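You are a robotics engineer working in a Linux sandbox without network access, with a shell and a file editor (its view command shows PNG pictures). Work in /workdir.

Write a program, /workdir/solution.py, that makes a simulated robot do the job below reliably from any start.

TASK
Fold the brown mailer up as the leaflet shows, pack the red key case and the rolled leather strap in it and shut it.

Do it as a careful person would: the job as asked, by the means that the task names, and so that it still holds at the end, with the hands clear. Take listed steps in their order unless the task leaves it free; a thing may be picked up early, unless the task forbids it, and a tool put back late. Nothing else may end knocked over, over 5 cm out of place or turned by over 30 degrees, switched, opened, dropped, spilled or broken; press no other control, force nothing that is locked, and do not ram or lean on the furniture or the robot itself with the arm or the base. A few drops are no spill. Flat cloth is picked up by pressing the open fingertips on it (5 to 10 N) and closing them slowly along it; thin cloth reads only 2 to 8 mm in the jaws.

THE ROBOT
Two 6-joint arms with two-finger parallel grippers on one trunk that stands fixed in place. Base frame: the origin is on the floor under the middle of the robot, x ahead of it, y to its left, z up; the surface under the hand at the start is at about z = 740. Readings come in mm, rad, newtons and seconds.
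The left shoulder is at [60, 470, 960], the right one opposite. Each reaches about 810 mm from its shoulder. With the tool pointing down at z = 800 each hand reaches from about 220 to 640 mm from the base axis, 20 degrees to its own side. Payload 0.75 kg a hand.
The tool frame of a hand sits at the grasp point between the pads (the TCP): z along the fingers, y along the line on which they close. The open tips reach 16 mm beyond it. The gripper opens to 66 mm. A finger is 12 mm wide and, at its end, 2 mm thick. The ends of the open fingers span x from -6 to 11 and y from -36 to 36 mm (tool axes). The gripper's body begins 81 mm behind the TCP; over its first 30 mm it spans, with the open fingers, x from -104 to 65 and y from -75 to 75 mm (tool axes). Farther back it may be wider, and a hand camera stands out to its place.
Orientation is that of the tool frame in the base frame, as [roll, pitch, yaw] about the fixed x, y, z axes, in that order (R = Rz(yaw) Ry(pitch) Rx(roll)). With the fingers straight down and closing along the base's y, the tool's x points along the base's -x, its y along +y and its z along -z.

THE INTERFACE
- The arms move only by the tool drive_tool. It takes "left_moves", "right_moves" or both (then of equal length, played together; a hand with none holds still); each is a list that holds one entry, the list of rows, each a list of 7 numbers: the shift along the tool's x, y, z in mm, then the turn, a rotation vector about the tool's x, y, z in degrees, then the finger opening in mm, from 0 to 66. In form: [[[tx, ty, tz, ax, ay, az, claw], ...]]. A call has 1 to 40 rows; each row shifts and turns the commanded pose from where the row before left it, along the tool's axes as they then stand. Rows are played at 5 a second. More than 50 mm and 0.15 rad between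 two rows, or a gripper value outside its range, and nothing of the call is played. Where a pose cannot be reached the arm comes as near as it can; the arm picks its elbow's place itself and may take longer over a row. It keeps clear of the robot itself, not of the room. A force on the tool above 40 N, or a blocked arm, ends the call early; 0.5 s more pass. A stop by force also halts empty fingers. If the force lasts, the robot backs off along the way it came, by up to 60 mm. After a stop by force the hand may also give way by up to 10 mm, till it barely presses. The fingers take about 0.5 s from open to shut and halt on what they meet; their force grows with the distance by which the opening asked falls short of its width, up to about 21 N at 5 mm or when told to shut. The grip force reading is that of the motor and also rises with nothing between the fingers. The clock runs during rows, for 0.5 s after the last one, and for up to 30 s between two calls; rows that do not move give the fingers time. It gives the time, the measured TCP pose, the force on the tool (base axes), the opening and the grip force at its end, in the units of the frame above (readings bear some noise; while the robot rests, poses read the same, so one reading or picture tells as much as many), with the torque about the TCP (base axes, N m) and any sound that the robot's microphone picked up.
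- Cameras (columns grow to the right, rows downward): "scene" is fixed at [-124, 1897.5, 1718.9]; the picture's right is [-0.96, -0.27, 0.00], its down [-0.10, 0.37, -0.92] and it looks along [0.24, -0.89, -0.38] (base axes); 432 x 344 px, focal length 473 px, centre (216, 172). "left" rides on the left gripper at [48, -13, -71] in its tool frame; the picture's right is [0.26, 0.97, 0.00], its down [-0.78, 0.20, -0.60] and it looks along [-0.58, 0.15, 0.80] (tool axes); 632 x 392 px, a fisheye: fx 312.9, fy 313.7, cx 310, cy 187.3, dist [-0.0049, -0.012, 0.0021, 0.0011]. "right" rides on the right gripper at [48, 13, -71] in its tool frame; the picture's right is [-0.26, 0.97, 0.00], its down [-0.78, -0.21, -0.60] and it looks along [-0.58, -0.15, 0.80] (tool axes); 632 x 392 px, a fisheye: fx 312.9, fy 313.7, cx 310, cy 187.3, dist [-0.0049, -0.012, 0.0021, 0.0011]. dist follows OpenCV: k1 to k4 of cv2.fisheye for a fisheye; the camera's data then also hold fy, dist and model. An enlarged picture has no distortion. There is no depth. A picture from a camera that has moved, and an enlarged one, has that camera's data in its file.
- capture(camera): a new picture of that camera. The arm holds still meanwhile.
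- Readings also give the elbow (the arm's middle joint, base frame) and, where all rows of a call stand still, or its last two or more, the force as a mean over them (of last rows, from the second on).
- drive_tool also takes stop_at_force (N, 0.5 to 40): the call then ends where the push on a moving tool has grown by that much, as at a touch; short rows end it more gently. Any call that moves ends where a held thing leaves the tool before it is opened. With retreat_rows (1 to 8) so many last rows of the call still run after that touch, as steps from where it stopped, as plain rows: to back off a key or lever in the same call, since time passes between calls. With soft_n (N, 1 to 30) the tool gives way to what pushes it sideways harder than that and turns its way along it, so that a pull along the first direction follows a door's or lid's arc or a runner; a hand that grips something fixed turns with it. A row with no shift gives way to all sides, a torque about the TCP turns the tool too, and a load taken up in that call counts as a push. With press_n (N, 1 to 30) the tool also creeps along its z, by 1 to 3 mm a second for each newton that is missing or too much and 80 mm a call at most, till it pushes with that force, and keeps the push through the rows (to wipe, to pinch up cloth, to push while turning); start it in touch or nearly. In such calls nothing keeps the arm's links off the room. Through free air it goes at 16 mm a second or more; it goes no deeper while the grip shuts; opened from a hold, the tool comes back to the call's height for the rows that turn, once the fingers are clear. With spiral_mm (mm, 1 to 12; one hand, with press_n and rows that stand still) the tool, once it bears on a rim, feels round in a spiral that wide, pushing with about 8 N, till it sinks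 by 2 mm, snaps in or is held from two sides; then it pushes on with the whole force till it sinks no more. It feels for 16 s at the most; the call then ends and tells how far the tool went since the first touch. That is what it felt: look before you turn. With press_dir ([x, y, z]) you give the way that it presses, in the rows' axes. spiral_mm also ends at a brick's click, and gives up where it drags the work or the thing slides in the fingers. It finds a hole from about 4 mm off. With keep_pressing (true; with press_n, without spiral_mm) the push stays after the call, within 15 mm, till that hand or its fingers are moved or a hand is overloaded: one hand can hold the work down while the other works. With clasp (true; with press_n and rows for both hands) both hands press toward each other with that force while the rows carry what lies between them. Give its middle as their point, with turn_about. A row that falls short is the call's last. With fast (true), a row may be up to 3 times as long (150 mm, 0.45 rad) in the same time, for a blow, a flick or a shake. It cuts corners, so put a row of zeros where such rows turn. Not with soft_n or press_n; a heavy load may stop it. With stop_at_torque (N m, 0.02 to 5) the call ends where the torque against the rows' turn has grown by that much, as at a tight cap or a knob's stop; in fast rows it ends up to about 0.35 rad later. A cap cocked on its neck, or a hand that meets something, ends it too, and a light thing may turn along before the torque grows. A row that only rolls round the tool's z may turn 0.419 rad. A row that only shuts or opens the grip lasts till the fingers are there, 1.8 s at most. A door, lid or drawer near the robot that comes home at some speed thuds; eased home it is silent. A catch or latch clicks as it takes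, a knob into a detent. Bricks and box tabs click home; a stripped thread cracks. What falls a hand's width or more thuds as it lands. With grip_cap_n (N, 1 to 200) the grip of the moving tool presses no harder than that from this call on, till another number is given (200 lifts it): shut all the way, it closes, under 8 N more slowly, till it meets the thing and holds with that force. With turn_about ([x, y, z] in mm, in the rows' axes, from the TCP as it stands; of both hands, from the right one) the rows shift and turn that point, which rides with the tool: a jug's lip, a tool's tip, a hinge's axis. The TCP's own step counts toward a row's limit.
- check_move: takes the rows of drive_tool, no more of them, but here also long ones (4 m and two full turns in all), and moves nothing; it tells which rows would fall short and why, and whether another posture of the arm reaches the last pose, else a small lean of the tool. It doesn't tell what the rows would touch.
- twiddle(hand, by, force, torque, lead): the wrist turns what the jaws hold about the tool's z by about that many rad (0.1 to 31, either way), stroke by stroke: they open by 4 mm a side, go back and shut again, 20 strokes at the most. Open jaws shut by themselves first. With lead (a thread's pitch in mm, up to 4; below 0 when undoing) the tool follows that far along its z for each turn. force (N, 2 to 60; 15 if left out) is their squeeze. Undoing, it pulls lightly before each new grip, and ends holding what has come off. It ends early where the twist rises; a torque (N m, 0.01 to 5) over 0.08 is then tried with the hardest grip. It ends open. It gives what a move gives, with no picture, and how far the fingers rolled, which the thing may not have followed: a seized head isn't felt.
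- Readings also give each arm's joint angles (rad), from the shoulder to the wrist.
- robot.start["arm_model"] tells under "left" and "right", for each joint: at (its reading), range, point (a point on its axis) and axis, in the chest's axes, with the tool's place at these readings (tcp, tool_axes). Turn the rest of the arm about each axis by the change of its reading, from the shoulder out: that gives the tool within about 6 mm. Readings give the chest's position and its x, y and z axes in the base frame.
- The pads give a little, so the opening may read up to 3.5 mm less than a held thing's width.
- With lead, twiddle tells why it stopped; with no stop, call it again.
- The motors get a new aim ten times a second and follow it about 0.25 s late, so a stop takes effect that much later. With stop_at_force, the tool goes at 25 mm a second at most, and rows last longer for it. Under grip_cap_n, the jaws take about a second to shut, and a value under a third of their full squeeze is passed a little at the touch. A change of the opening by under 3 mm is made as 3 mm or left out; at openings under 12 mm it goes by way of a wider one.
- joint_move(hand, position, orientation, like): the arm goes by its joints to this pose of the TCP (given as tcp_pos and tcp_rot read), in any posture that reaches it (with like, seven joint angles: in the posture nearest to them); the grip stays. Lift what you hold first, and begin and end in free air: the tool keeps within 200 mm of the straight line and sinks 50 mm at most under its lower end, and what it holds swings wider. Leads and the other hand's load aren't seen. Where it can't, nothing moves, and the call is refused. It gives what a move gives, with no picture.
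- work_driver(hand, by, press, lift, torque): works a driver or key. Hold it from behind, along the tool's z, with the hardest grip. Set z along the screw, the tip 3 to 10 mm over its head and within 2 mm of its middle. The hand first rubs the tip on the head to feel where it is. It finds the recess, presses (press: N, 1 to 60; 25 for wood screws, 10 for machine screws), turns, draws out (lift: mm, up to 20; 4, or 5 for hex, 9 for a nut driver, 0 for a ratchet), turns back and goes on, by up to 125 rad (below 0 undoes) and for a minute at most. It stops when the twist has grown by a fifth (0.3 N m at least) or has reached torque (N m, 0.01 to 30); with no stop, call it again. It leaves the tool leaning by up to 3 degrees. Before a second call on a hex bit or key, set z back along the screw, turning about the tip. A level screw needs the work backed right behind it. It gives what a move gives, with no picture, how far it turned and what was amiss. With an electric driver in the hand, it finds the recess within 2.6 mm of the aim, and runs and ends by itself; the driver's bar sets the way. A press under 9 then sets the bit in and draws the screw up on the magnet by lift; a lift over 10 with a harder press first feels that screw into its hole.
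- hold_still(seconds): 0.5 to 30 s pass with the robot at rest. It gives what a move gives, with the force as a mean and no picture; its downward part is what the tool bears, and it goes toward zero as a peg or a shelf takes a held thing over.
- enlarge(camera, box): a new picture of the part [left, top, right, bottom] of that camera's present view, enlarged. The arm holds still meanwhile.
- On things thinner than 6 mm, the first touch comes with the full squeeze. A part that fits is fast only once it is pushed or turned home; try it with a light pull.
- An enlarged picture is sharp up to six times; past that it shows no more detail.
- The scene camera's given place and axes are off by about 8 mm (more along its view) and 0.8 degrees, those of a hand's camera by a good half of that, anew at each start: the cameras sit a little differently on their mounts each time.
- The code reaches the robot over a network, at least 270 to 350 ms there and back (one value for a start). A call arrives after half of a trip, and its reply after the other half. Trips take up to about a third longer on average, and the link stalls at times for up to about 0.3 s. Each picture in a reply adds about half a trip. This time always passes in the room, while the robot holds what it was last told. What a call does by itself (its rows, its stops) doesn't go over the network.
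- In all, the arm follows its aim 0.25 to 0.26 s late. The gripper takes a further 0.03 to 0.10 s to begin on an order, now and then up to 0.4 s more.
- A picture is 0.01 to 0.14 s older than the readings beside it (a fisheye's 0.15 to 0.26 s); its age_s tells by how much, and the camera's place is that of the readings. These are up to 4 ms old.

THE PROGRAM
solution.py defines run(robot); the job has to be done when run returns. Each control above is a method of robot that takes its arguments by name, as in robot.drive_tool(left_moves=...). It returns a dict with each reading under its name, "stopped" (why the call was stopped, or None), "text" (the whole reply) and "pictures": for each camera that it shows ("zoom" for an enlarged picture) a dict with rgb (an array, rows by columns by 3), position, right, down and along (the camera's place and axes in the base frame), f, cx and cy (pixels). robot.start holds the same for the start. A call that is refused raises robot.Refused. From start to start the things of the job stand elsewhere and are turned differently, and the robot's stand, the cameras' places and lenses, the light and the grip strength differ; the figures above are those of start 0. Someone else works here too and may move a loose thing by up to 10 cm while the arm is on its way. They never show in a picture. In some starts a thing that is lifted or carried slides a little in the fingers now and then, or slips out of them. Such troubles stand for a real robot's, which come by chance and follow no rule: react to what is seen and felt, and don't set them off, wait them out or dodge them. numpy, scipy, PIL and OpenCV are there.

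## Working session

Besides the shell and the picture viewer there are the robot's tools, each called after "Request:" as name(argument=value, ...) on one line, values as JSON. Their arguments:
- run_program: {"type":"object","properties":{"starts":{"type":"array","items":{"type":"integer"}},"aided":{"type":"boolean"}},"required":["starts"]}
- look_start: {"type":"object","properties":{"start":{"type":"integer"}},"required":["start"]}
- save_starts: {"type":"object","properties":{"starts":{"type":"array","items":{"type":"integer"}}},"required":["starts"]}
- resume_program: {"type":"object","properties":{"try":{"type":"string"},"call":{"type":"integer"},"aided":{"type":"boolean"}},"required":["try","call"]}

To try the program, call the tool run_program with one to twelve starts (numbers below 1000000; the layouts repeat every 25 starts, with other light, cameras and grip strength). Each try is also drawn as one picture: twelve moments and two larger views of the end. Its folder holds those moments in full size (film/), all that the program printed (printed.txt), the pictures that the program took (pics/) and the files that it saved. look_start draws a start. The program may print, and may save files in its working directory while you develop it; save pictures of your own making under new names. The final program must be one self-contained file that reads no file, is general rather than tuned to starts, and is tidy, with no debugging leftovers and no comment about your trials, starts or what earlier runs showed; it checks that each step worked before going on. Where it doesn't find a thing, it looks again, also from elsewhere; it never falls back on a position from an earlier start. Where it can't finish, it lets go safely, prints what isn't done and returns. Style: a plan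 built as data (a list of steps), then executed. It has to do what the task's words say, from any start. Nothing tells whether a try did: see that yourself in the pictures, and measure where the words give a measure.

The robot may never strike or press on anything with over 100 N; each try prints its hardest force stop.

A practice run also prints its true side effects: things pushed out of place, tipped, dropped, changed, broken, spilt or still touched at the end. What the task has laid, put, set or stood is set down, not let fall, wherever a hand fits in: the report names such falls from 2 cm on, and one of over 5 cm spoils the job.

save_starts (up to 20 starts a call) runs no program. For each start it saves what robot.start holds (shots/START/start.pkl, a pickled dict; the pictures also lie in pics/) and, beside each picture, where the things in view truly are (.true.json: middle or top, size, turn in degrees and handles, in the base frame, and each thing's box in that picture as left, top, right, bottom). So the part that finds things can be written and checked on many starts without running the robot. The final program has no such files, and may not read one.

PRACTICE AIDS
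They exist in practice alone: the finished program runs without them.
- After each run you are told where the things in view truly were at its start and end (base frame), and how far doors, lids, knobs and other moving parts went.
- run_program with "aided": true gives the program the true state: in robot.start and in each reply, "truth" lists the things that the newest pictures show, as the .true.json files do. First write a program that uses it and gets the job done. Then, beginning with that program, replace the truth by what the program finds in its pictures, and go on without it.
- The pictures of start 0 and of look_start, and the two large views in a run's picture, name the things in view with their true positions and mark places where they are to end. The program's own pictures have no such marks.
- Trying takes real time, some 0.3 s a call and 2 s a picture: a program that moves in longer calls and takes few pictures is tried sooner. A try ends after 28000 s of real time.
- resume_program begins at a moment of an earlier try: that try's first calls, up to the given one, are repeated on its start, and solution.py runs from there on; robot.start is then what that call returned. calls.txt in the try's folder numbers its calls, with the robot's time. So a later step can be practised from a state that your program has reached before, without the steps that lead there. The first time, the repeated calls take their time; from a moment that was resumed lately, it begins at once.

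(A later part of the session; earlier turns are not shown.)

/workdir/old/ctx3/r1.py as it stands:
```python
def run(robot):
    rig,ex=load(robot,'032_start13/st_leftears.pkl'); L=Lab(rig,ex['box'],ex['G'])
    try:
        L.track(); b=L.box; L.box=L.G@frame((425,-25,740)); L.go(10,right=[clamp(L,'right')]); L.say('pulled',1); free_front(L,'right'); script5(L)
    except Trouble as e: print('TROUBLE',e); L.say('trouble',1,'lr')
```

```bash
cd /workdir && ls && wc -l *.py && cat mk.sh r1.py
```

```text
core.py
dev.py
dev2.py
job.py
job0.py
k1.py
k2.py
k3.py
kin.py
l1.py
l2.py
lg.sh
loc.py
mk.sh
model.py
mont.py
moves.py
old
pics
r1.py
r2.py
runs
shots
solution.py
start0
t_j.py
vis.py
x1.py
   341 core.py
    86 dev.py
   117 dev2.py
   122 job.py
    46 job0.py
     7 k1.py
     5 k2.py
     3 k3.py
    32 kin.py
    10 l1.py
     5 l2.py
   167 loc.py
    42 model.py
    13 mont.py
   324 moves.py
     2 r1.py
     7 r2.py
  1144 solution.py
    17 t_j.py
   196 vis.py
    91 x1.py
  2777 total
#!/bin/bash
cd /workdir; cat core.py model.py vis.py moves.py job.py dev2.py "$@" > solution.py; python3 -c "import solution"
def run(robot):
    job = Aided(Rig(Spy(robot))); job.begin(); go(job)
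```

```bash
cd /workdir && cat core.py model.py
```

```text
import itertools
import re
from typing import Callable, NamedTuple

import cv2
import numpy as np
from scipy.optimize import least_squares
from scipy.spatial.transform import Rotation as Rot

TABLE = 740.0                      # height of the work top
HANDS = ('left', 'right')
SIDE = {'left': 1, 'right': -1}
OTHER = {'left': 'right', 'right': 'left'}
TIP = 16.0                         # the fingertips' reach beyond the TCP


class Trouble(Exception):
    """A step did not work, and could not be put right."""


# ---------------------------------------------------------------- geometry

def cos(deg):
    return np.cos(np.radians(deg))


def sin(deg):
    return np.sin(np.radians(deg))


def rx(deg):
    c, s = cos(deg), sin(deg)
    return np.array([[1, 0, 0], [0, c, -s], [0, s, c]])


def ry(deg):
    c, s = cos(deg), sin(deg)
    return np.array([[c, 0, s], [0, 1, 0], [-s, 0, c]])


def rz(deg):
    c, s = cos(deg), sin(deg)
    return np.array([[c, -s, 0], [s, c, 0], [0, 0, 1]])


def turn(vec):
    """Rotation matrix of a rotation vector in degrees."""
    return Rot.from_rotvec(vec, degrees=True).as_matrix()


def turn_of(R):
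    """Rotation vector in degrees of a rotation matrix."""
    return Rot.from_matrix(R).as_rotvec(degrees=True)


def frame(pos=(0, 0, 0), R=np.eye(3)):
    T = np.eye(4)
    T[:3, :3], T[:3, 3] = R, pos
    return T


def inv(T):
    return frame(-T[:3, :3].T @ T[:3, 3], T[:3, :3].T)


def carry(T, points):
    return np.asarray(points, float) @ T[:3, :3].T + T[:3, 3]


def between(A, B, t):
    return frame(A[:3, 3] + t * (B[:3, 3] - A[:3, 3]), A[:3, :3] @ turn(t * turn_of(A[:3, :3].T @ B[:3, :3])))


def strides(A, B, pace):
    """In how many rows a hand goes from one pose to another, at this pace in mm a row."""
    angle = np.linalg.norm(turn_of(A[:3, :3].T @ B[:3, :3]))
    return int(np.ceil(max(1, np.linalg.norm((B - A)[:3, 3]) / pace, angle / min(6.5, pace / 2.5)) - 1e-6))


def portions(n):
    return np.arange(1, n + 1) / n


def heading(T):
    return np.degrees(np.arctan2(T[1, 0], T[0, 0]))


def wrap(deg, period=360):
    return (deg + period / 2) % period - period / 2


def aim(azimuth, tilt, spin=0):
    """Tool axes: fingers tilted from straight down towards an azimuth; spin 0 has the hand camera underneath."""
    return rz(azimuth) @ ry(-tilt) @ rz(spin) @ np.diag([-1.0, 1.0, -1.0])


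# ---------------------------------------------------------------- the arms

class Arm:
    """One arm: its kinematics, the errors of its readings and the pose that it was last told.

    All poses are those of the point between the fingertips, with the tool's axes."""
    FLANGE = np.array([[0.0, 0, 1], [0, 1, 0], [-1, 0, 0]])
    MOTORS = np.eye(6) + np.outer(np.eye(6)[2], np.eye(6)[1])       # the forearm dips with the upper arm's lean

    def __init__(self, hand, start):
        self.hand = hand
        model = start['arm_model'][hand]
        points = np.array(model['point'], float)
        self.shoulder = points[1] + start['chest position']
        self.upper = np.linalg.norm(points[3] - points[1])
        self.fore = np.linalg.norm(points[5] - points[3])
        self.wrist = np.linalg.norm(model['tcp'] - points[5]) + TIP
        self.offsets = np.zeros(6)          # true joint angles less read ones, degrees
        self.shift = np.zeros(3)            # true place of the shoulder less the read one
        self.mount = np.zeros(6)            # the camera's shift (mm) and turn (degrees) on its mount
        axes = Rot.from_matrix(np.array(model['tool_axes']).T).as_matrix()
        self.told = frame(np.add(model['tcp'], start['chest position']) + TIP * axes[:, 2], axes)
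        self.joints = self.solve(self.told, self.posture(start))
        self.drift = np.zeros(6)            # which way each motor last turned, -1 to 1
        self.trim = np.zeros(6)             # what has to be added to the motors' aim to get them there
        self.aimed = self.joints
        self.goal = self.told
        self.width = float(start[hand + '_width'])

    def read(self, reply):
        R = Rot.from_euler('xyz', reply[self.hand + '_tcp_rot']).as_matrix()
        return frame(reply[self.hand + '_tcp_pos'] + TIP * R[:, 2], R)

    def posture(self, reply):
        j = np.degrees(reply[self.hand + '_joint angles'])
        return np.array([0, 0, 0, -SIDE[self.hand] * j[4], j[5], -SIDE[self.hand] * j[6]])

    def place(self, q):
        """Pose at joint angles: waist, upper arm's lean, forearm's dip, and the wrist's roll, pitch and roll."""
        waist = rz(q[0])
        fore = waist @ ry(q[2])
        R = fore @ rx(q[3]) @ ry(q[4]) @ rx(q[5]) @ self.FLANGE
        return frame(self.shoulder + self.upper * (waist @ ry(q[1]))[:, 2] + self.fore * fore[:, 0]
                     + self.wrist * R[:, 2], R)

    def stretch(self, T):
        return np.linalg.norm(T[:3, 3] - self.wrist * T[:3, 2] - self.shoulder)

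    def solve(self, T, near):
        """Joint angles at a pose, in the wrist posture nearest to the given angles."""
        w = T[:3, 3] - self.wrist * T[:3, 2] - self.shoulder
        a, b = self.upper, self.fore
        d = min(np.linalg.norm(w), a + b - 1e-3)
        waist = np.degrees(np.arctan2(w[1], w[0]))
        rise = np.degrees(np.arctan2(w[2], np.hypot(w[0], w[1])))
        lean = 90 - rise - np.degrees(np.arccos((a * a + d * d - b * b) / (2 * a * d)))
        dip = np.degrees(np.arccos((b * b + d * d - a * a) / (2 * b * d))) - rise
        M = (rz(waist) @ ry(dip)).T @ T[:3, :3] @ self.FLANGE.T
        roll, pitch, spin = np.degrees([np.arctan2(M[1, 0], -M[2, 0]), np.arccos(np.clip(M[0, 0], -1, 1)),
                                        np.arctan2(M[0, 1], M[0, 2])])
        both = [np.array([waist, lean, dip, roll, pitch, spin]),
                np.array([waist, lean, dip, roll + 180, -pitch, spin + 180])]
        for q in both:
            q[3:] = near[3:] + wrap(q[3:] - near[3:])
        return min(both, key=lambda q: np.abs(q - near)[3:].sum())

    @staticmethod
    def margin(q):
        """By how many degrees joint angles lie within the arm's ranges, short of a straight elbow."""
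        elbow = 90 + q[2] - q[1]
        return min(79 - q[1], elbow - 16, 160 - elbow, 174 - abs(q[3]), q[4] + 102, 123 - q[4], 174 - abs(q[5]))

    def true(self, T):
        """Where the hand truly is when it reads T."""
        return frame(self.shift) @ self.place(self.solve(T, self.joints) + self.offsets)

    def reach(self, T, near):
        """The joint readings at which the hand truly is at T."""
        return self.solve(frame(-self.shift) @ T, near + self.offsets) - self.offsets

    def posture_for(self, poses):
        """The joint readings at the first of these poses from which the arm gets through all of them most easily."""
        dense = [between(A, B, t) for A, B in zip(poses, poses[1:]) for t in portions(strides(A, B, 40))]
        nears = itertools.product([0], [0], [0], (-120, 0, 120), (-60, 60), (-120, 0, 120))
        firsts = {tuple(q.round()): q for q in (self.reach(poses[0], np.array(near, float)) for near in nears)}
        choices = []
        for first in firsts.values():
            way = [first]
            for T in dense if self.margin(first) > 0 else []:
                way.append(self.reach(T, way[-1]))
            effort = np.abs(first - self.joints)[3:].sum() / 4 + 20 * (first[4] * self.joints[4] < 0)
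            choices.append((40 * min(4, *map(self.margin, way)) - effort, first))
        return max(choices, key=lambda c: c[0])[1]

    def swing(self, start, end, t):
        """Joint readings part of the way between two sets: the wrist turns evenly, and the fingertips go straight."""
        q = start + t * (end - start)
        tip = (1 - t) * self.place(start)[:3, 3] + t * self.place(end)[:3, 3]
        for _ in range(6):
            here = self.place(q)[:3, 3]
            rates = np.column_stack([self.place(q + step)[:3, 3] - here for step in np.eye(6)[:3]])
            q[:3] += np.clip(np.linalg.solve(rates, tip - here), -10, 10)
        return q

    def small_step(self, p, q):
        step = inv(self.place(p)) @ self.place(q)
        return np.linalg.norm(step[:3, 3]) < 36 and np.linalg.norm(turn_of(step[:3, :3])) < 7 and np.abs(q - p).max() < 12

    def approach(self, stop):
        """Three even steps from here to a stop."""
        return [(self.joints + t * (stop[0] - self.joints), stop[1]) for t in (1 / 3, 2 / 3, 1)]

    def row_to(self, joints, width):
        """The row that takes the arm to these readings, against its sag and its friction."""
        T = self.place(joints)
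        lever = np.linalg.norm((T[:3, 3] - 150 * T[:3, 2] - self.shoulder)[:2])
        forearm = lever - self.upper * np.sin(np.radians(joints[1]))
        outward = T[:2, 2] @ rz(joints[0])[:2, 0]
        sag = np.array([0, 0.0017 * (lever - 430), 0.0021 * (forearm - 250), 0, -0.46 * outward, 0])
        slack = np.array([0.15, 0.16 + 0.0013 * lever, 0.4, 0.14, 0.14, 0.14])
        aimed = joints + self.MOTORS @ (self.trim - sag)
        self.drift = np.clip(self.drift + np.linalg.solve(self.MOTORS, aimed - self.aimed) / 0.1, -1, 1)
        told = self.place(aimed + self.MOTORS @ (slack * self.drift))
        back = frame((0, 0, -TIP))
        step = inv(self.told @ back) @ told @ back
        self.told, self.aimed, self.joints, self.width = told, aimed, joints, float(width)
        return [*map(float, step[:3, 3]), *map(float, turn_of(step[:3, :3])), self.width]


class Rig:
    """The robot, driven by true poses."""

    def __init__(self, robot):
        self.robot = robot
        self.reply = robot.start
        self.clicks = 0
        self.arms = {h: Arm(h, robot.start) for h in HANDS}

    def where(self, hand):
        arm = self.arms[hand]
        return arm.true(arm.read(self.reply))

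    def follow(self, paths, pace=25.0, rest=1, **options):
        """Takes the hands along their paths, lists of (pose, opening) that are played together."""
        stops = {h: [(self.arms[h].joints, self.arms[h].width)] for h in paths}
        last = {h: self.arms[h].goal for h in paths}
        for k in range(max(map(len, paths.values()))):
            legs = {h: (last[h], *path[min(k, len(path) - 1)]) for h, path in paths.items()}
            n = max(strides(A, B, pace) for A, B, _ in legs.values())
            for h, (A, B, width) in legs.items():
                for t in portions(n):
                    stops[h].append((self.arms[h].reach(between(A, B, t), stops[h][-1][0]), width))
                last[h] = B
        self.play({h: s[1:] for h, s in stops.items()}, rest, **options)

    def travel(self, paths):
        """Takes the hands straight to the start of their paths, in a posture that suits the whole of them."""
        ends = {h: self.arms[h].posture_for([T for T, _ in path]) for h, path in paths.items()}
        for n in (1, 2, 4, 6, 9, 13, 18, 25, 34, 46, 62, 85):
            ways = {h: [self.arms[h].swing(self.arms[h].joints, end, i / n) for i in range(n + 1)] for h, end in ends.items()}
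            if all(self.arms[h].small_step(p, q) for h, way in ways.items() for p, q in zip(way, way[1:])):
                break
        stops = {h: [(q, paths[h][0][1]) for q in way[1:]] for h, way in ways.items()}
        for h, way in stops.items():
            bend = np.sign(ends[h][4])
            if bend * self.arms[h].joints[4] < 0:
                self.play({h: [stop for stop in way if bend * stop[0][4] < -12]}, 1)
                stops[h] = [stop for stop in way[:-1] if bend * stop[0][4] > 12] + way[-1:]
                self.flip(h, stops[h][0][0])
        self.play(stops, 1)

    def flip(self, hand, joints):
        """Takes the wrist through its straight position, which rows cannot do."""
        arm = self.arms[hand]
        arm.row_to(joints, arm.width)
        wrist = np.radians(joints[3:]) * (-SIDE[hand], 1, -SIDE[hand])
        self.reply = self.robot.joint_move(hand=hand, position=carry(arm.told, (0, 0, -TIP)).tolist(),
                                           orientation=Rot.from_matrix(arm.told[:3, :3]).as_euler('xyz').tolist(),
                                           like=[*map(float, self.reply[hand + '_joint angles'][:4]), *wrist.tolist()])
        if self.reply['stopped']:
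            self.resync(hand)
            raise Trouble('the arm was stopped: ' + self.reply['stopped'])

    def play(self, stops, rest, **options):
        """Drives the arms through lists of (joint readings, opening)."""
        for h, way in stops.items():
            for joints, _ in way:
                if Arm.margin(joints) < 0:
                    raise Trouble('the %s hand cannot reach %s, joints %s' % (h, self.arms[h].place(joints)[:3, 3].round(), joints.round()))
        while any(stops.values()):
            count = 40 - rest
            length = max(map(len, stops.values()))
            stops = {h: way + way[-1:] * (length - len(way)) for h, way in stops.items()}
            rows = {h: [self.arms[h].row_to(*stop) for stop in way[:count]] for h, way in stops.items()}
            lists = {h + '_moves': [r + [[0.0] * 6 + r[-1][6:]] * rest] for h, r in rows.items()}
            self.reply = self.robot.drive_tool(**lists, **options)
            self.clicks += sum(line.count('click') for line in self.reply['text'].split('\n') if line.startswith('heard'))
            why = self.reply['stopped'] or ('out of reach' if 'out of reach' in self.reply['text'] else None)
            if why:
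                for h in stops:
                    self.resync(h)
                row = re.search(r'row (\d+).*left the tool', self.reply['text'])
                if not row or any(way[0][1] == 0 and self.reply[h + '_width'] < 1 for h, way in stops.items()):
                    raise Trouble('the arm was stopped: ' + why)
                count = min(int(row.group(1)), *map(len, rows.values())) - 1
                stops = {h: self.arms[h].approach(way[count]) + way[count + 1:] for h, way in stops.items()}
            else:
                stops = {h: way[count:] for h, way in stops.items()}
        for h, arm in self.arms.items():
            arm.goal = frame(arm.shift) @ arm.place(arm.joints + arm.offsets)

    def learn(self, hands, gain=0.4):
        """Takes note of how far hands that stand in free air are off their goal."""
        for h in hands:
            arm = self.arms[h]
            miss = np.linalg.solve(arm.MOTORS, arm.joints - arm.solve(arm.read(self.reply), arm.joints))
            if abs(arm.joints[4]) < 25:
                miss[3] = miss[5] = 0
            arm.trim = np.clip(arm.trim + gain * miss, -1.5, 1.5)

    def true_up(self, *hands):
        """Corrects hands that stand in free air until they read their goal."""
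        for _ in range(3):
            off = [h for h in hands if np.linalg.norm((self.where(h) - self.arms[h].goal)[:3, 3]) > 1.5]
            self.learn(off, 0.7)
            if off:
                self.follow({h: [(self.arms[h].goal, self.arms[h].width)] for h in off})

    def push_on(self, *hands):
        """Takes hands that bear on the work on sideways, until they read their goal."""
        goals = {h: self.arms[h].goal for h in hands}
        for _ in range(3):
            misses = {h: (goals[h] - self.where(h))[:3, 3] * (1, 1, 0) for h in hands}
            if max(map(np.linalg.norm, misses.values())) > 2.5:
                self.follow({h: [(frame(misses[h]) @ self.arms[h].goal, self.arms[h].width)] for h in hands}, 6)

    def resync(self, hand):
        arm = self.arms[hand]
        arm.told = arm.read(self.reply)
        arm.aimed = arm.joints = arm.solve(arm.told, arm.posture(self.reply))
        arm.goal, arm.drift = arm.true(arm.told), np.zeros(6)

    def picture(self, hand):
        return View(self.robot.capture(camera=hand)['pictures'][hand], self.arms[hand])


# ---------------------------------------------------------------- the mailer

def mirrored(outline):
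    return outline + [(u, -v) for u, v in outline[::-1]]


def blank():
    """The panels of the flat blank: parent, a point of the crease, the way outward from it, and the outline (u, v)."""
    panels = {'floor': (None, (0, 0), (1, 0), mirrored([(-54, 88.3), (54, 88.3)])),
              'front': ('floor', (-54, 0), (-1, 0), mirrored([(-106, 0.1), (-109.2, 7.8), (-117, 11), (-117, 86), (-54, 86)])),
              'back': ('floor', (54, 0), (1, 0), mirrored([(54, 86), (117.1, 86)])),
              'lid': ('back', (117.1, 0), (1, 0), mirrored([(117.1, 78), (222.5, 78)])),
              'flap': ('lid', (221.4, 0), (1, 0), mirrored([(221.4, 72.5), (259, 72.5), (266.7, 71), (273.1, 66.6),
                                                          (277.5, 60.2), (279, 52.5)]))}
    ear = [(57.5, 85), (57.5, 131), (61, 135), (99.5, 135), (113, 110), (115.5, 85)]
    halves = {'front ear': ('front', 85, [(-u, v) for u, v in ear]),
              'back ear': ('back', 85, ear),
              'wing': ('lid', 77.3, [(119.5, 77.3), (123, 92), (126, 98), (137, 112), (150, 123), (165, 131.5),
                                     (197, 131.5), (215.5, 77.3)]),
              'outer': ('floor', 88.3, [(-55.3, 88.3), (-55.3, 152.5), (55.3, 152.5), (55.3, 88.3)]),
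              'top': ('outer', 151.3, [(-51, 151.3), (-51, 158.1), (51, 158.1), (51, 151.3)]),
              'inner': ('top', 158.1, [(-51, 158.1), (-48.5, 219.8), (48.5, 219.8), (51, 158.1)])}
    for hand, s in SIDE.items():
        for name, (parent, crease, outline) in halves.items():
            parent = hand + ' ' + parent if parent in halves else parent
            panels[hand + ' ' + name] = (parent, (0, s * crease), (0, s), [(u, s * v) for u, v in outline])
    return panels


PANELS = blank()
CARD = 3.0                         # the card's thickness


def folded(angles):
    """Where each panel of the flat blank goes, in the mailer's frame, at these crease angles."""
    moved = {'floor': np.eye(4)}
    for name, (parent, crease, outward, _) in list(PANELS.items())[1:]:
        pivot = frame((*crease, CARD / 2))
        bend = frame(R=turn(angles.get(name, 0) * np.array([outward[1], -outward[0], 0])))
        moved[name] = moved[parent] @ pivot @ bend @ inv(pivot)
    return moved
```

```bash
cd /workdir && cat moves.py
```

```text
# ---------------------------------------------------------------- the moves
# Poses are given in the mailer's frame (u towards the lid, v to the left, z up) as for the right hand, and are
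# mirrored for the left one.

class Move(NamedTuple):
    """Hands going along their paths, lists of (pose, opening) that are played together."""
    paths: dict
    pace: float = 25.0             # mm a row
    kind: str = 'plain'            # a 'travel' may change the posture; 'exact' (in air) and 'firm' moves are corrected
    holds: tuple = ()              # the range in which the opening has to read at the end
    on: str = 'mailer'             # the frame that the poses are given in
    squeeze: float = 0             # the limit of the grip's force from here on, N


class Look(NamedTuple):
    """Some hands take a fresh look at something from where they are."""
    hands: tuple
    at: str = 'mailer'


class Thing(NamedTuple):
    name: str
    hand: str
    length: float
    width: float
    height: float
    grip: float                    # how far above its underside the fingertips take it
    aside: float                   # how far to its hand's side it lies in the mailer


CASE = Thing('key case', 'right', 85, 46, 16, 7, 37)
STRAP = Thing('leather strap', 'left', 54, 54, 22, 10, 32)
ONE_PLY, TWO_PLY, THREE_PLY = (1.0, 4.2), (3.0, 8.0), (7.0, 13.0)
FULL = 200                         # no limit on the grip's force
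TOWARDS = {'back': 1, 'front': -1}


def stop(point, R, opening=0, finger=0, on=np.eye(4)):
    """A pose and an opening that bring the middle of the jaws, or the tip of finger 1 or -1, to a point."""
    return on @ frame(np.array(point) - finger * R[:, 1] * opening / 2, R), opening


def backed(at, distance, opening=None):
    """A stop, drawn back along the fingers."""
    return at[0] @ frame((0, 0, -distance)), at[1] if opening is None else opening


def bearing(at, depth):
    """A stop at which the hand presses down; under that load the arm gives outward from its shoulder."""
    return frame(depth * np.array([-0.3, -0.3, -1])) @ at[0], at[1]


def both(path):
    return {h: path for h in HANDS}


def about(point, R):
    return frame(point, R) @ frame(np.negative(point))


def grasp(hands, at, opening, reach, holds=ONE_PLY, far=110):
    """Comes along the fingers' line and shuts them at a stop."""
    def path(*stops):
        return {h: list(stops) for h in hands}
    return [Move(path(backed(at, far, opening)), kind='travel'),
            Move(path(backed(at, reach, opening)), kind='exact'),
            Move(path(backed(at, 0, opening)), 12),
            Move(path(*[at] * 4), holds=holds)]


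def release(hands, at, opening, far=110):
    return [Move({h: [at] + [backed(at, 0, opening)] * 3 for h in hands}, 10),
            Move({h: [backed(at, far, opening)] for h in hands})]


def drag_blank(yaw, flat):
    """Both hands press on the flat card, either side of its middle, and take it along."""
    u, v, spin = (0, 80, -70) if flat else (-12, 112, 100)

    def tips(z, out=0):
        return {h: [stop((0, -v - out, z), aim(65, 17, spin), on=frame((u, 0, 0), rz(SIDE[h] * yaw / 2)))] for h in HANDS}
    moves = [Move(tips(110, 50), kind='travel'), Move(tips(16), kind='exact'), Move(tips(0), 6)]
    after = [Move(tips(0), 8, 'firm'), Move(tips(16), 8), Move(tips(110, 50))]
    return moves + [move._replace(on='goal') for move in after]


def lift_ear(hand, wall):
    """One hand holds the flat wall down; a pad of the other is pinned on the ear's edge and takes it up."""
    k, holder = TOWARDS[wall], OTHER[hand]

    def press(z, out=0):
        return stop((80 * k, -50 - out, z), aim(90, 24), 36)

    def pad(radius, angle, z=0):
        back = np.clip(0.5 * (55 - radius), 0, 9)
        return stop((80 * k - back, -85 - radius * cos(angle), z + radius * sin(angle)), aim(90, 12, -90 * k), 30, -k)
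    arc = [pad(r, a, 1) for r, a in ((35, 0), (35, 15), (37, 30), (41, 45), (44, 60), (45, 75), (44, 86))]
    return [Move({holder: [press(90, 20)], hand: [pad(70, 0, 90)]}, kind='travel'),
            Move({holder: [press(14)], hand: [pad(60, 0, 14)]}, kind='exact'),
            Move({holder: [press(7), bearing(press(7), 13)]}, 6),
            Move({hand: [pad(59, 0, 6)]}, kind='exact'),
            Move({hand: [pad(57, 0, -1), pad(46, 0, 0), pad(36, 0, 2)]}, 4),
            Move({hand: arc}, 8),
            Move({hand: [pad(50, 70), pad(62, 55), pad(75, 55, 40), pad(110, 20, 90)]}),
            Move({holder: [press(15), press(90, 20), press(120, 80)]})]


def wall_pinch(wall, angle, ear, height=44, out=16, slant=22):
    """The jaws on a wall's ear (or, higher up, on the lid and its wing), coming from the side."""
    k, on = TOWARDS[wall], folded({wall: angle, 'right %s ear' % wall: ear})['right %s ear' % wall]
    return stop((k * (54 + height), -85 - out, CARD / 2), aim(90 + k * slant, 90, -90 * k), on=on)


def raise_wall(wall):
    """Both hands pinch the wall's ears and fold it far over, so that it springs back to about upright."""
    def pinch(angle):
        ear = np.interp(angle, (15, 60, 90, 120, 150, 170), (43, 25, 0, -22, -36, -42))
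        return wall_pinch(wall, angle, ear, np.interp(angle, (0, 90), (41, 44)), slant=np.interp(angle, (0, 60), (8, 22)))

    def sweep(start, end):
        return Move(both([pinch(a) for a in np.linspace(start, end, 6)[1:]]), 14, holds=ONE_PLY)
    after = [Move(both([pinch(90)]), 14, holds=ONE_PLY), sweep(90, 140), sweep(140, 154), sweep(154, 90)]
    after += release(HANDS, pinch(88), 30, 80)
    return grasp(HANDS, pinch(0), 22, 45, far=90) + [sweep(0, 12), sweep(12, 90)] + [move._replace(on='goal') for move in after]


def fold_ear(hand, wall, leans):
    """The fingers hook an ear from behind, sweep it round and squeeze it against its wall."""
    k, lean = TOWARDS[wall], 3 + 44 * cos(leans)

    def jaws(behind, before, out, slack=1.0, up=0):
        behind += slack * lean
        return stop((k * (54 + (behind + before) / 2), -85 - out, 44 + up), aim(90, 70), behind - before)
    start = 18 + lean
    hook = [jaws(13, 3, 35), jaws(12, -10, 34), jaws(12, -22, 26), jaws(12, -29, 14), jaws(11, -32, 0),
            jaws(9, -31, -14, 0.8), jaws(7, -28, -26, 0.6)]
    leave = [jaws(2, -12, -29, 0), jaws(3, -28, -22, 0.3), jaws(3, -33, -8, 0.7), jaws(4, -33, 10)]
    return [Move({hand: [jaws(18, start, 80, up=55)]}, kind='travel'),
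            Move({hand: [jaws(18, start, 68)]}, kind='exact'),
            Move({hand: [jaws(18, start, 34)]}, 15),
            Move({hand: hook}, 8, 'firm'),
            Move({hand: [jaws(4, -20, -34, 0.3), jaws(2, -11, -34, 0)]}, 6),
            Move({hand: [jaws(-1, -1, -30, 0)] * 4}, holds=TWO_PLY),
            Move({hand: leave}, 8),
            Move({hand: [jaws(4, -33, 50), jaws(4, -33, 80, up=55)]})]


def fold_ears(hand, walls, angles):
    """One hand clamps the front wall; the other folds in the ears of these walls on its side."""
    holder = OTHER[hand]

    def clamp(u=-54, z=34):
        return stop((u, -35, z), aim(90, 30, 180))
    after = [Move({holder: [clamp(), clamp(z=31)]}, 10, 'firm')]
    for wall in walls:
        after += fold_ear(hand, wall, angles['back'] if wall == 'back' else 90)
    after += release([holder], clamp(-56), 34, 130)
    return grasp([holder], clamp(-57), 40, 50, far=100) + [move._replace(on='goal') for move in after]


def lid_pinch(angle, roll=0):
    at, opening = wall_pinch('back', angle, 0, height=95, out=-22, slant=15)
    return about((0, -88, 0), rx(roll)) @ at, opening


def roll_side(hand, leans, curl):
    """One hand holds the lid upright; the other scoops up the side, rolls it over the ears and draws its tabs in.

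    `curl` is how far the side's three creases are bent already, all together."""
    holder, upright = OTHER[hand], 90 + (90 - leans) / 7

    def pad(radius, angle, z=0):
        return stop((-33, -88.3 - radius * cos(angle), z + radius * sin(angle)), aim(90, 35, -90), 60, -1)

    def tips(out, z, tilt, opening):
        lean = np.interp(tilt, (12, 23, 30), (30, 14, 5))
        return stop((8, -out, z), rx(tilt) @ ry(-lean) @ aim(90, 0, -90), opening, 1)
    moves = grasp([holder], lid_pinch(leans), 50, 78) + [Move({holder: [lid_pinch(upright)]}, 10, 'firm')]
    if curl < 25:
        lift = [pad(r, a, 2) for r, a in ((118, 15), (114, 30), (110, 45), (108, 60), (108, 72), (108, 85))]
        moves += [Move({hand: [pad(150, 0, 90)]}, kind='travel'),
                  Move({holder: [lid_pinch(upright, 5)]}),
                  Move({hand: [pad(145, 0, 5)]}, kind='exact'),
                  Move({hand: [pad(121, 0, 4)]}, 8),
                  Move({hand: [pad(120, 4, 4)], holder: [lid_pinch(upright)]}, 8),
                  Move({hand: lift}, 12),
                  Move({hand: [pad(112, 65), pad(120, 45), pad(150, 30), pad(165, 30)]})]
    if curl < 125:
        moves += [Move({hand: [tips(225, 120, 40, 30)]}, kind='travel'),
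                  Move({hand: [tips(215, 66, 45, 30), tips(190, 62, 50, 36)]}, kind='exact'),
                  Move({hand: [tips(154, 92, 52, 44), tips(119, 109, 48, 50), tips(90, 113, 42, 54)]}, 12),
                  Move({hand: [tips(69, 110, 36, 56), tips(52, 97, 30, 58)]}, 7)]
    else:
        moves += [Move({hand: [tips(130, 140, 40, 66)]}, kind='travel'),
                  Move({hand: [tips(115, 82, 45, 66)]}, kind='exact'),
                  Move({hand: [tips(88, 80, 45, 66), tips(48, 84, 40, 64)]}, 7)]
    over = [(42, 79, 23, 59), (39, 60, 12, 54), (44.5, 41, 4, 46), (54, 28, 0, 36.5), (62, 20, 0, 28.5)]
    pinched = tips(85, 44, 0, 0)
    moves += [*[Move({hand: [tips(*at)]}, 7) for at in over],
              Move({hand: [tips(85, 23, 0, 0)] + [tips(85, 26, 0, 0)] * 3}),
              Move({hand: [tips(77.5, 26, 0, 15)] * 2}),
              Move({hand: [tips(77.5, 44, 0, 15)] * 2}, 8),
              Move({hand: [pinched] * 6}, holds=THREE_PLY, squeeze=12),
              Move({hand: [bearing(pinched, 27)]}, 4),
              *[Move({hand: [bearing(pinched, 27)] * 2}, squeeze=force) for force in (8, 6.5, 5, 4, 3)],
              Move({hand: [tips(76, 20, 0, 18)] * 3}, squeeze=FULL),
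              Move({hand: [tips(72, 22, 0, 26), tips(72, 100, 0, 26), tips(115, 130, 0, 26)]})]
    return moves + release([holder], lid_pinch(89), 40)


def press_side(hand):
    """Shut fingertips press on the inner edge of a rolled side, so that its tabs click into the floor."""
    def tips(z, out=82):
        return stop((-4, -out, z), ry(-14) @ aim(90, -7, 180))
    return [Move({hand: [tips(130, 130)]}, kind='travel'),
            Move({hand: [tips(80)]}, kind='exact'),
            Move({hand: [tips(69), bearing(tips(69), 20), bearing(tips(69), 20)]}, 5),
            Move({hand: [tips(69), tips(85)]}, 8),
            Move({hand: [tips(130, 130)]})]


def jaws_on(thing, u, v, z, opening=0, tip=0):
    """The jaws across a thing whose lowest edge is at height z, and which is tipped about its length."""
    on = frame((u, v, z + thing.width / 2 * sin(tip)), rx(-tip))
    return stop((0, 0, thing.grip), aim(0, 17, 180), opening, on=on)


def pick_up(thing):
    def at(z, opening=0):
        return {thing.hand: [jaws_on(thing, 0, 0, z, opening)]}
    holds = (thing.width - 6, thing.width + 3)
    moves = [Move(at(70, 66), kind='travel'), Move(at(30, 66), kind='exact'), Move(at(0, 66), 10),
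             Move({thing.hand: at(0)[thing.hand] * 4}, holds=holds), Move(at(30), 10, holds=holds)]
    moves = [move._replace(on=thing.name) for move in moves]
    return moves[:1] + [Look([thing.hand], thing.name)] + moves[1:2] + [Look([thing.hand], thing.name)] + moves[2:]


def put_in(thing):
    """Sets a thing down on its hand's side of the floor, tipped a little so that the finger clears the wall."""
    def at(u, v, z, opening=0, tip=12):
        return jaws_on(thing, u, v, z, opening, tip)
    hand, u, v, loose = thing.hand, 2.5, -thing.aside, thing.width + 6
    holds = (thing.width - 6, thing.width + 3)
    return [Move({hand: [at(-25, -170, 90, tip=0)]}, kind='travel', holds=holds), Look([hand], 'held'),
            Move({hand: [at(-15, v, 90), at(u, v, 78)]}, 18, kind='exact', holds=holds),
            Move({hand: [at(u, v, 15)]}, 12, kind='exact'),
            Move({hand: [at(u, v, CARD)]}, 4, holds=holds),
            Move({hand: [at(u, v, CARD, loose)] * 4}),
            Move({hand: [at(u, v, 30, loose), at(u - 8, v, 80, loose), at(-40, v - 60, 130, loose, 0)]}, 15)]


def crease_flap(hand, leans):
    """One hand holds the lid; the other pinches the flap from the side and twists it over."""
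    holder = OTHER[hand]

    def pinch(angle):
        on = folded({'back': 90, 'flap': angle})['flap']
        return stop((221.4 + 34, -52, CARD / 2), aim(90, 90, -90), on=on)
    moves = grasp([holder], lid_pinch(leans), 50, 78) + [Move({holder: [lid_pinch(90)]}, 10)]
    moves += grasp([hand], pinch(0), 40, 45)
    moves += [Move({hand: [pinch(a) for a in range(15, 121, 15)]}, 14, holds=ONE_PLY),
              Move({hand: [pinch(a) for a in (105, 90, 75, 62)]}, 14)]
    return moves + release([hand], pinch(62), 24) + release([holder], lid_pinch(89), 40)


def twist_wings(leans):
    """Both hands pinch the wings, and each in turn twists its own towards the robot."""
    def pinch(angle, lid=90):
        on = folded({'back': lid, 'right wing': angle})['right wing']
        return stop((168, -77.3 - 24, CARD / 2), aim(112, 90, -90), on=on)
    moves = grasp(HANDS, pinch(0, leans), 40, 48, far=90)
    after = [Move(both([pinch(a) for a in (0, 15, 30, 45)]), 14, holds=ONE_PLY)]
    for hand in HANDS:
        after += [Move({hand: [pinch(a) for a in (60, 75, 90, 102, 114)]}, 14, holds=ONE_PLY),
                  Move({hand: [pinch(a) for a in (100, 85, 70, 55)]}, 14)]
    after += release(HANDS, pinch(55), 24, 80)
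    return moves + [move._replace(on='goal') for move in after]


def squeeze_wings(leans):
    """Both hands sweep the wings in and squeeze them against the lid."""
    def jaws(behind, before, out):
        return stop((54 + 55 * cos(leans) + (behind + before) / 2, -77.3 - out, 120), aim(90, 80), behind - before)
    sweep = [jaws(13, -31, 24), jaws(13, -32, 12), jaws(12, -32, 0), jaws(8, -30, -12), jaws(4, -22, -20), jaws(2, -12, -23)]
    return [Move(both([jaws(13, -31, 100)]), kind='travel'),
            Move(both([jaws(13, -31, 50)]), kind='exact'),
            Move(both(sweep), 8),
            Move(both([jaws(-1.5, -1.5, -23)] * 4), holds=TWO_PLY),
            Move(both([jaws(2, -12, -23), jaws(3, -26, -20), jaws(3, -32, -8), jaws(4, -32, 10)]), 8),
            Move(both([jaws(4, -32, 50), jaws(4, -32, 110)]))]


def shut_lid(hand, leans):
    """One hand backs the mailer; a fingertip of the other steers the flap in, and the second presses the lid home."""
    holder, backstop = OTHER[hand], stop((57, -15, 52), aim(112, 60))

    def tip(finger, point, opening, tilt):
        R = ry(-tilt) @ aim(90, 14, 190)
        return stop(np.add(point, 6 * R[:, 0]), R, opening, finger)

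    def on(panel, u, lid, flap=0):
        return carry(folded({'back': 90, 'lid': lid, 'flap': flap})[panel], (u, 0, 0))

    def steer(lid, flap, tilt):
        return tip(-1, on('flap', 221.4 + 28, lid, flap), 48, tilt)

    def press(lid, opening, tilt):
        return tip(1, on('lid', 221.4 - 45, lid), opening, tilt)
    start = steer(leans - 90, 60, 0)
    down = [steer(a, 66 + a / 2, max(0, a / 3)) for a in np.linspace(leans - 90, 30, 4)]
    return [Move({hand: [backed(start, 45)], holder: [backed(backstop, 130)]}, kind='travel'),
            Move({hand: [backed(start, 15)], holder: [backed(backstop, 20)]}, kind='exact'),
            Move({holder: [backstop]}, 8),
            Move({hand: down}, 8),
            Move({hand: [steer(40, 100, 18), steer(47, 114, 24)]}, 6),
            Move({hand: [steer(55, 122, 28)]}, 6),
            Move({hand: [steer(63, 122, 28), steer(70, 116, 26)]}, 6),
            Move({hand: [press(75, 46, 14)]}, 5),
            Move({hand: [press(79, 62, 0), press(85, 62, 0), press(91, 62, 0)]}, 5),
            Move({hand: [tip(1, (-6, 0, 85), 62, 0)]}, 10),
            Move({hand: [tip(1, (-40, 0, 85), 0, 0), tip(1, (-40, 0, 70), 0, 0)]}),
            Move({hand: [tip(1, (-40, 0, 60), 0, 0)] * 2}, 5),
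            Move({hand: [tip(1, (-40, 0, 80), 0, 0), tip(1, (-40, -60, 170), 0, 0)], holder: [backed(backstop, 130)]})]
```

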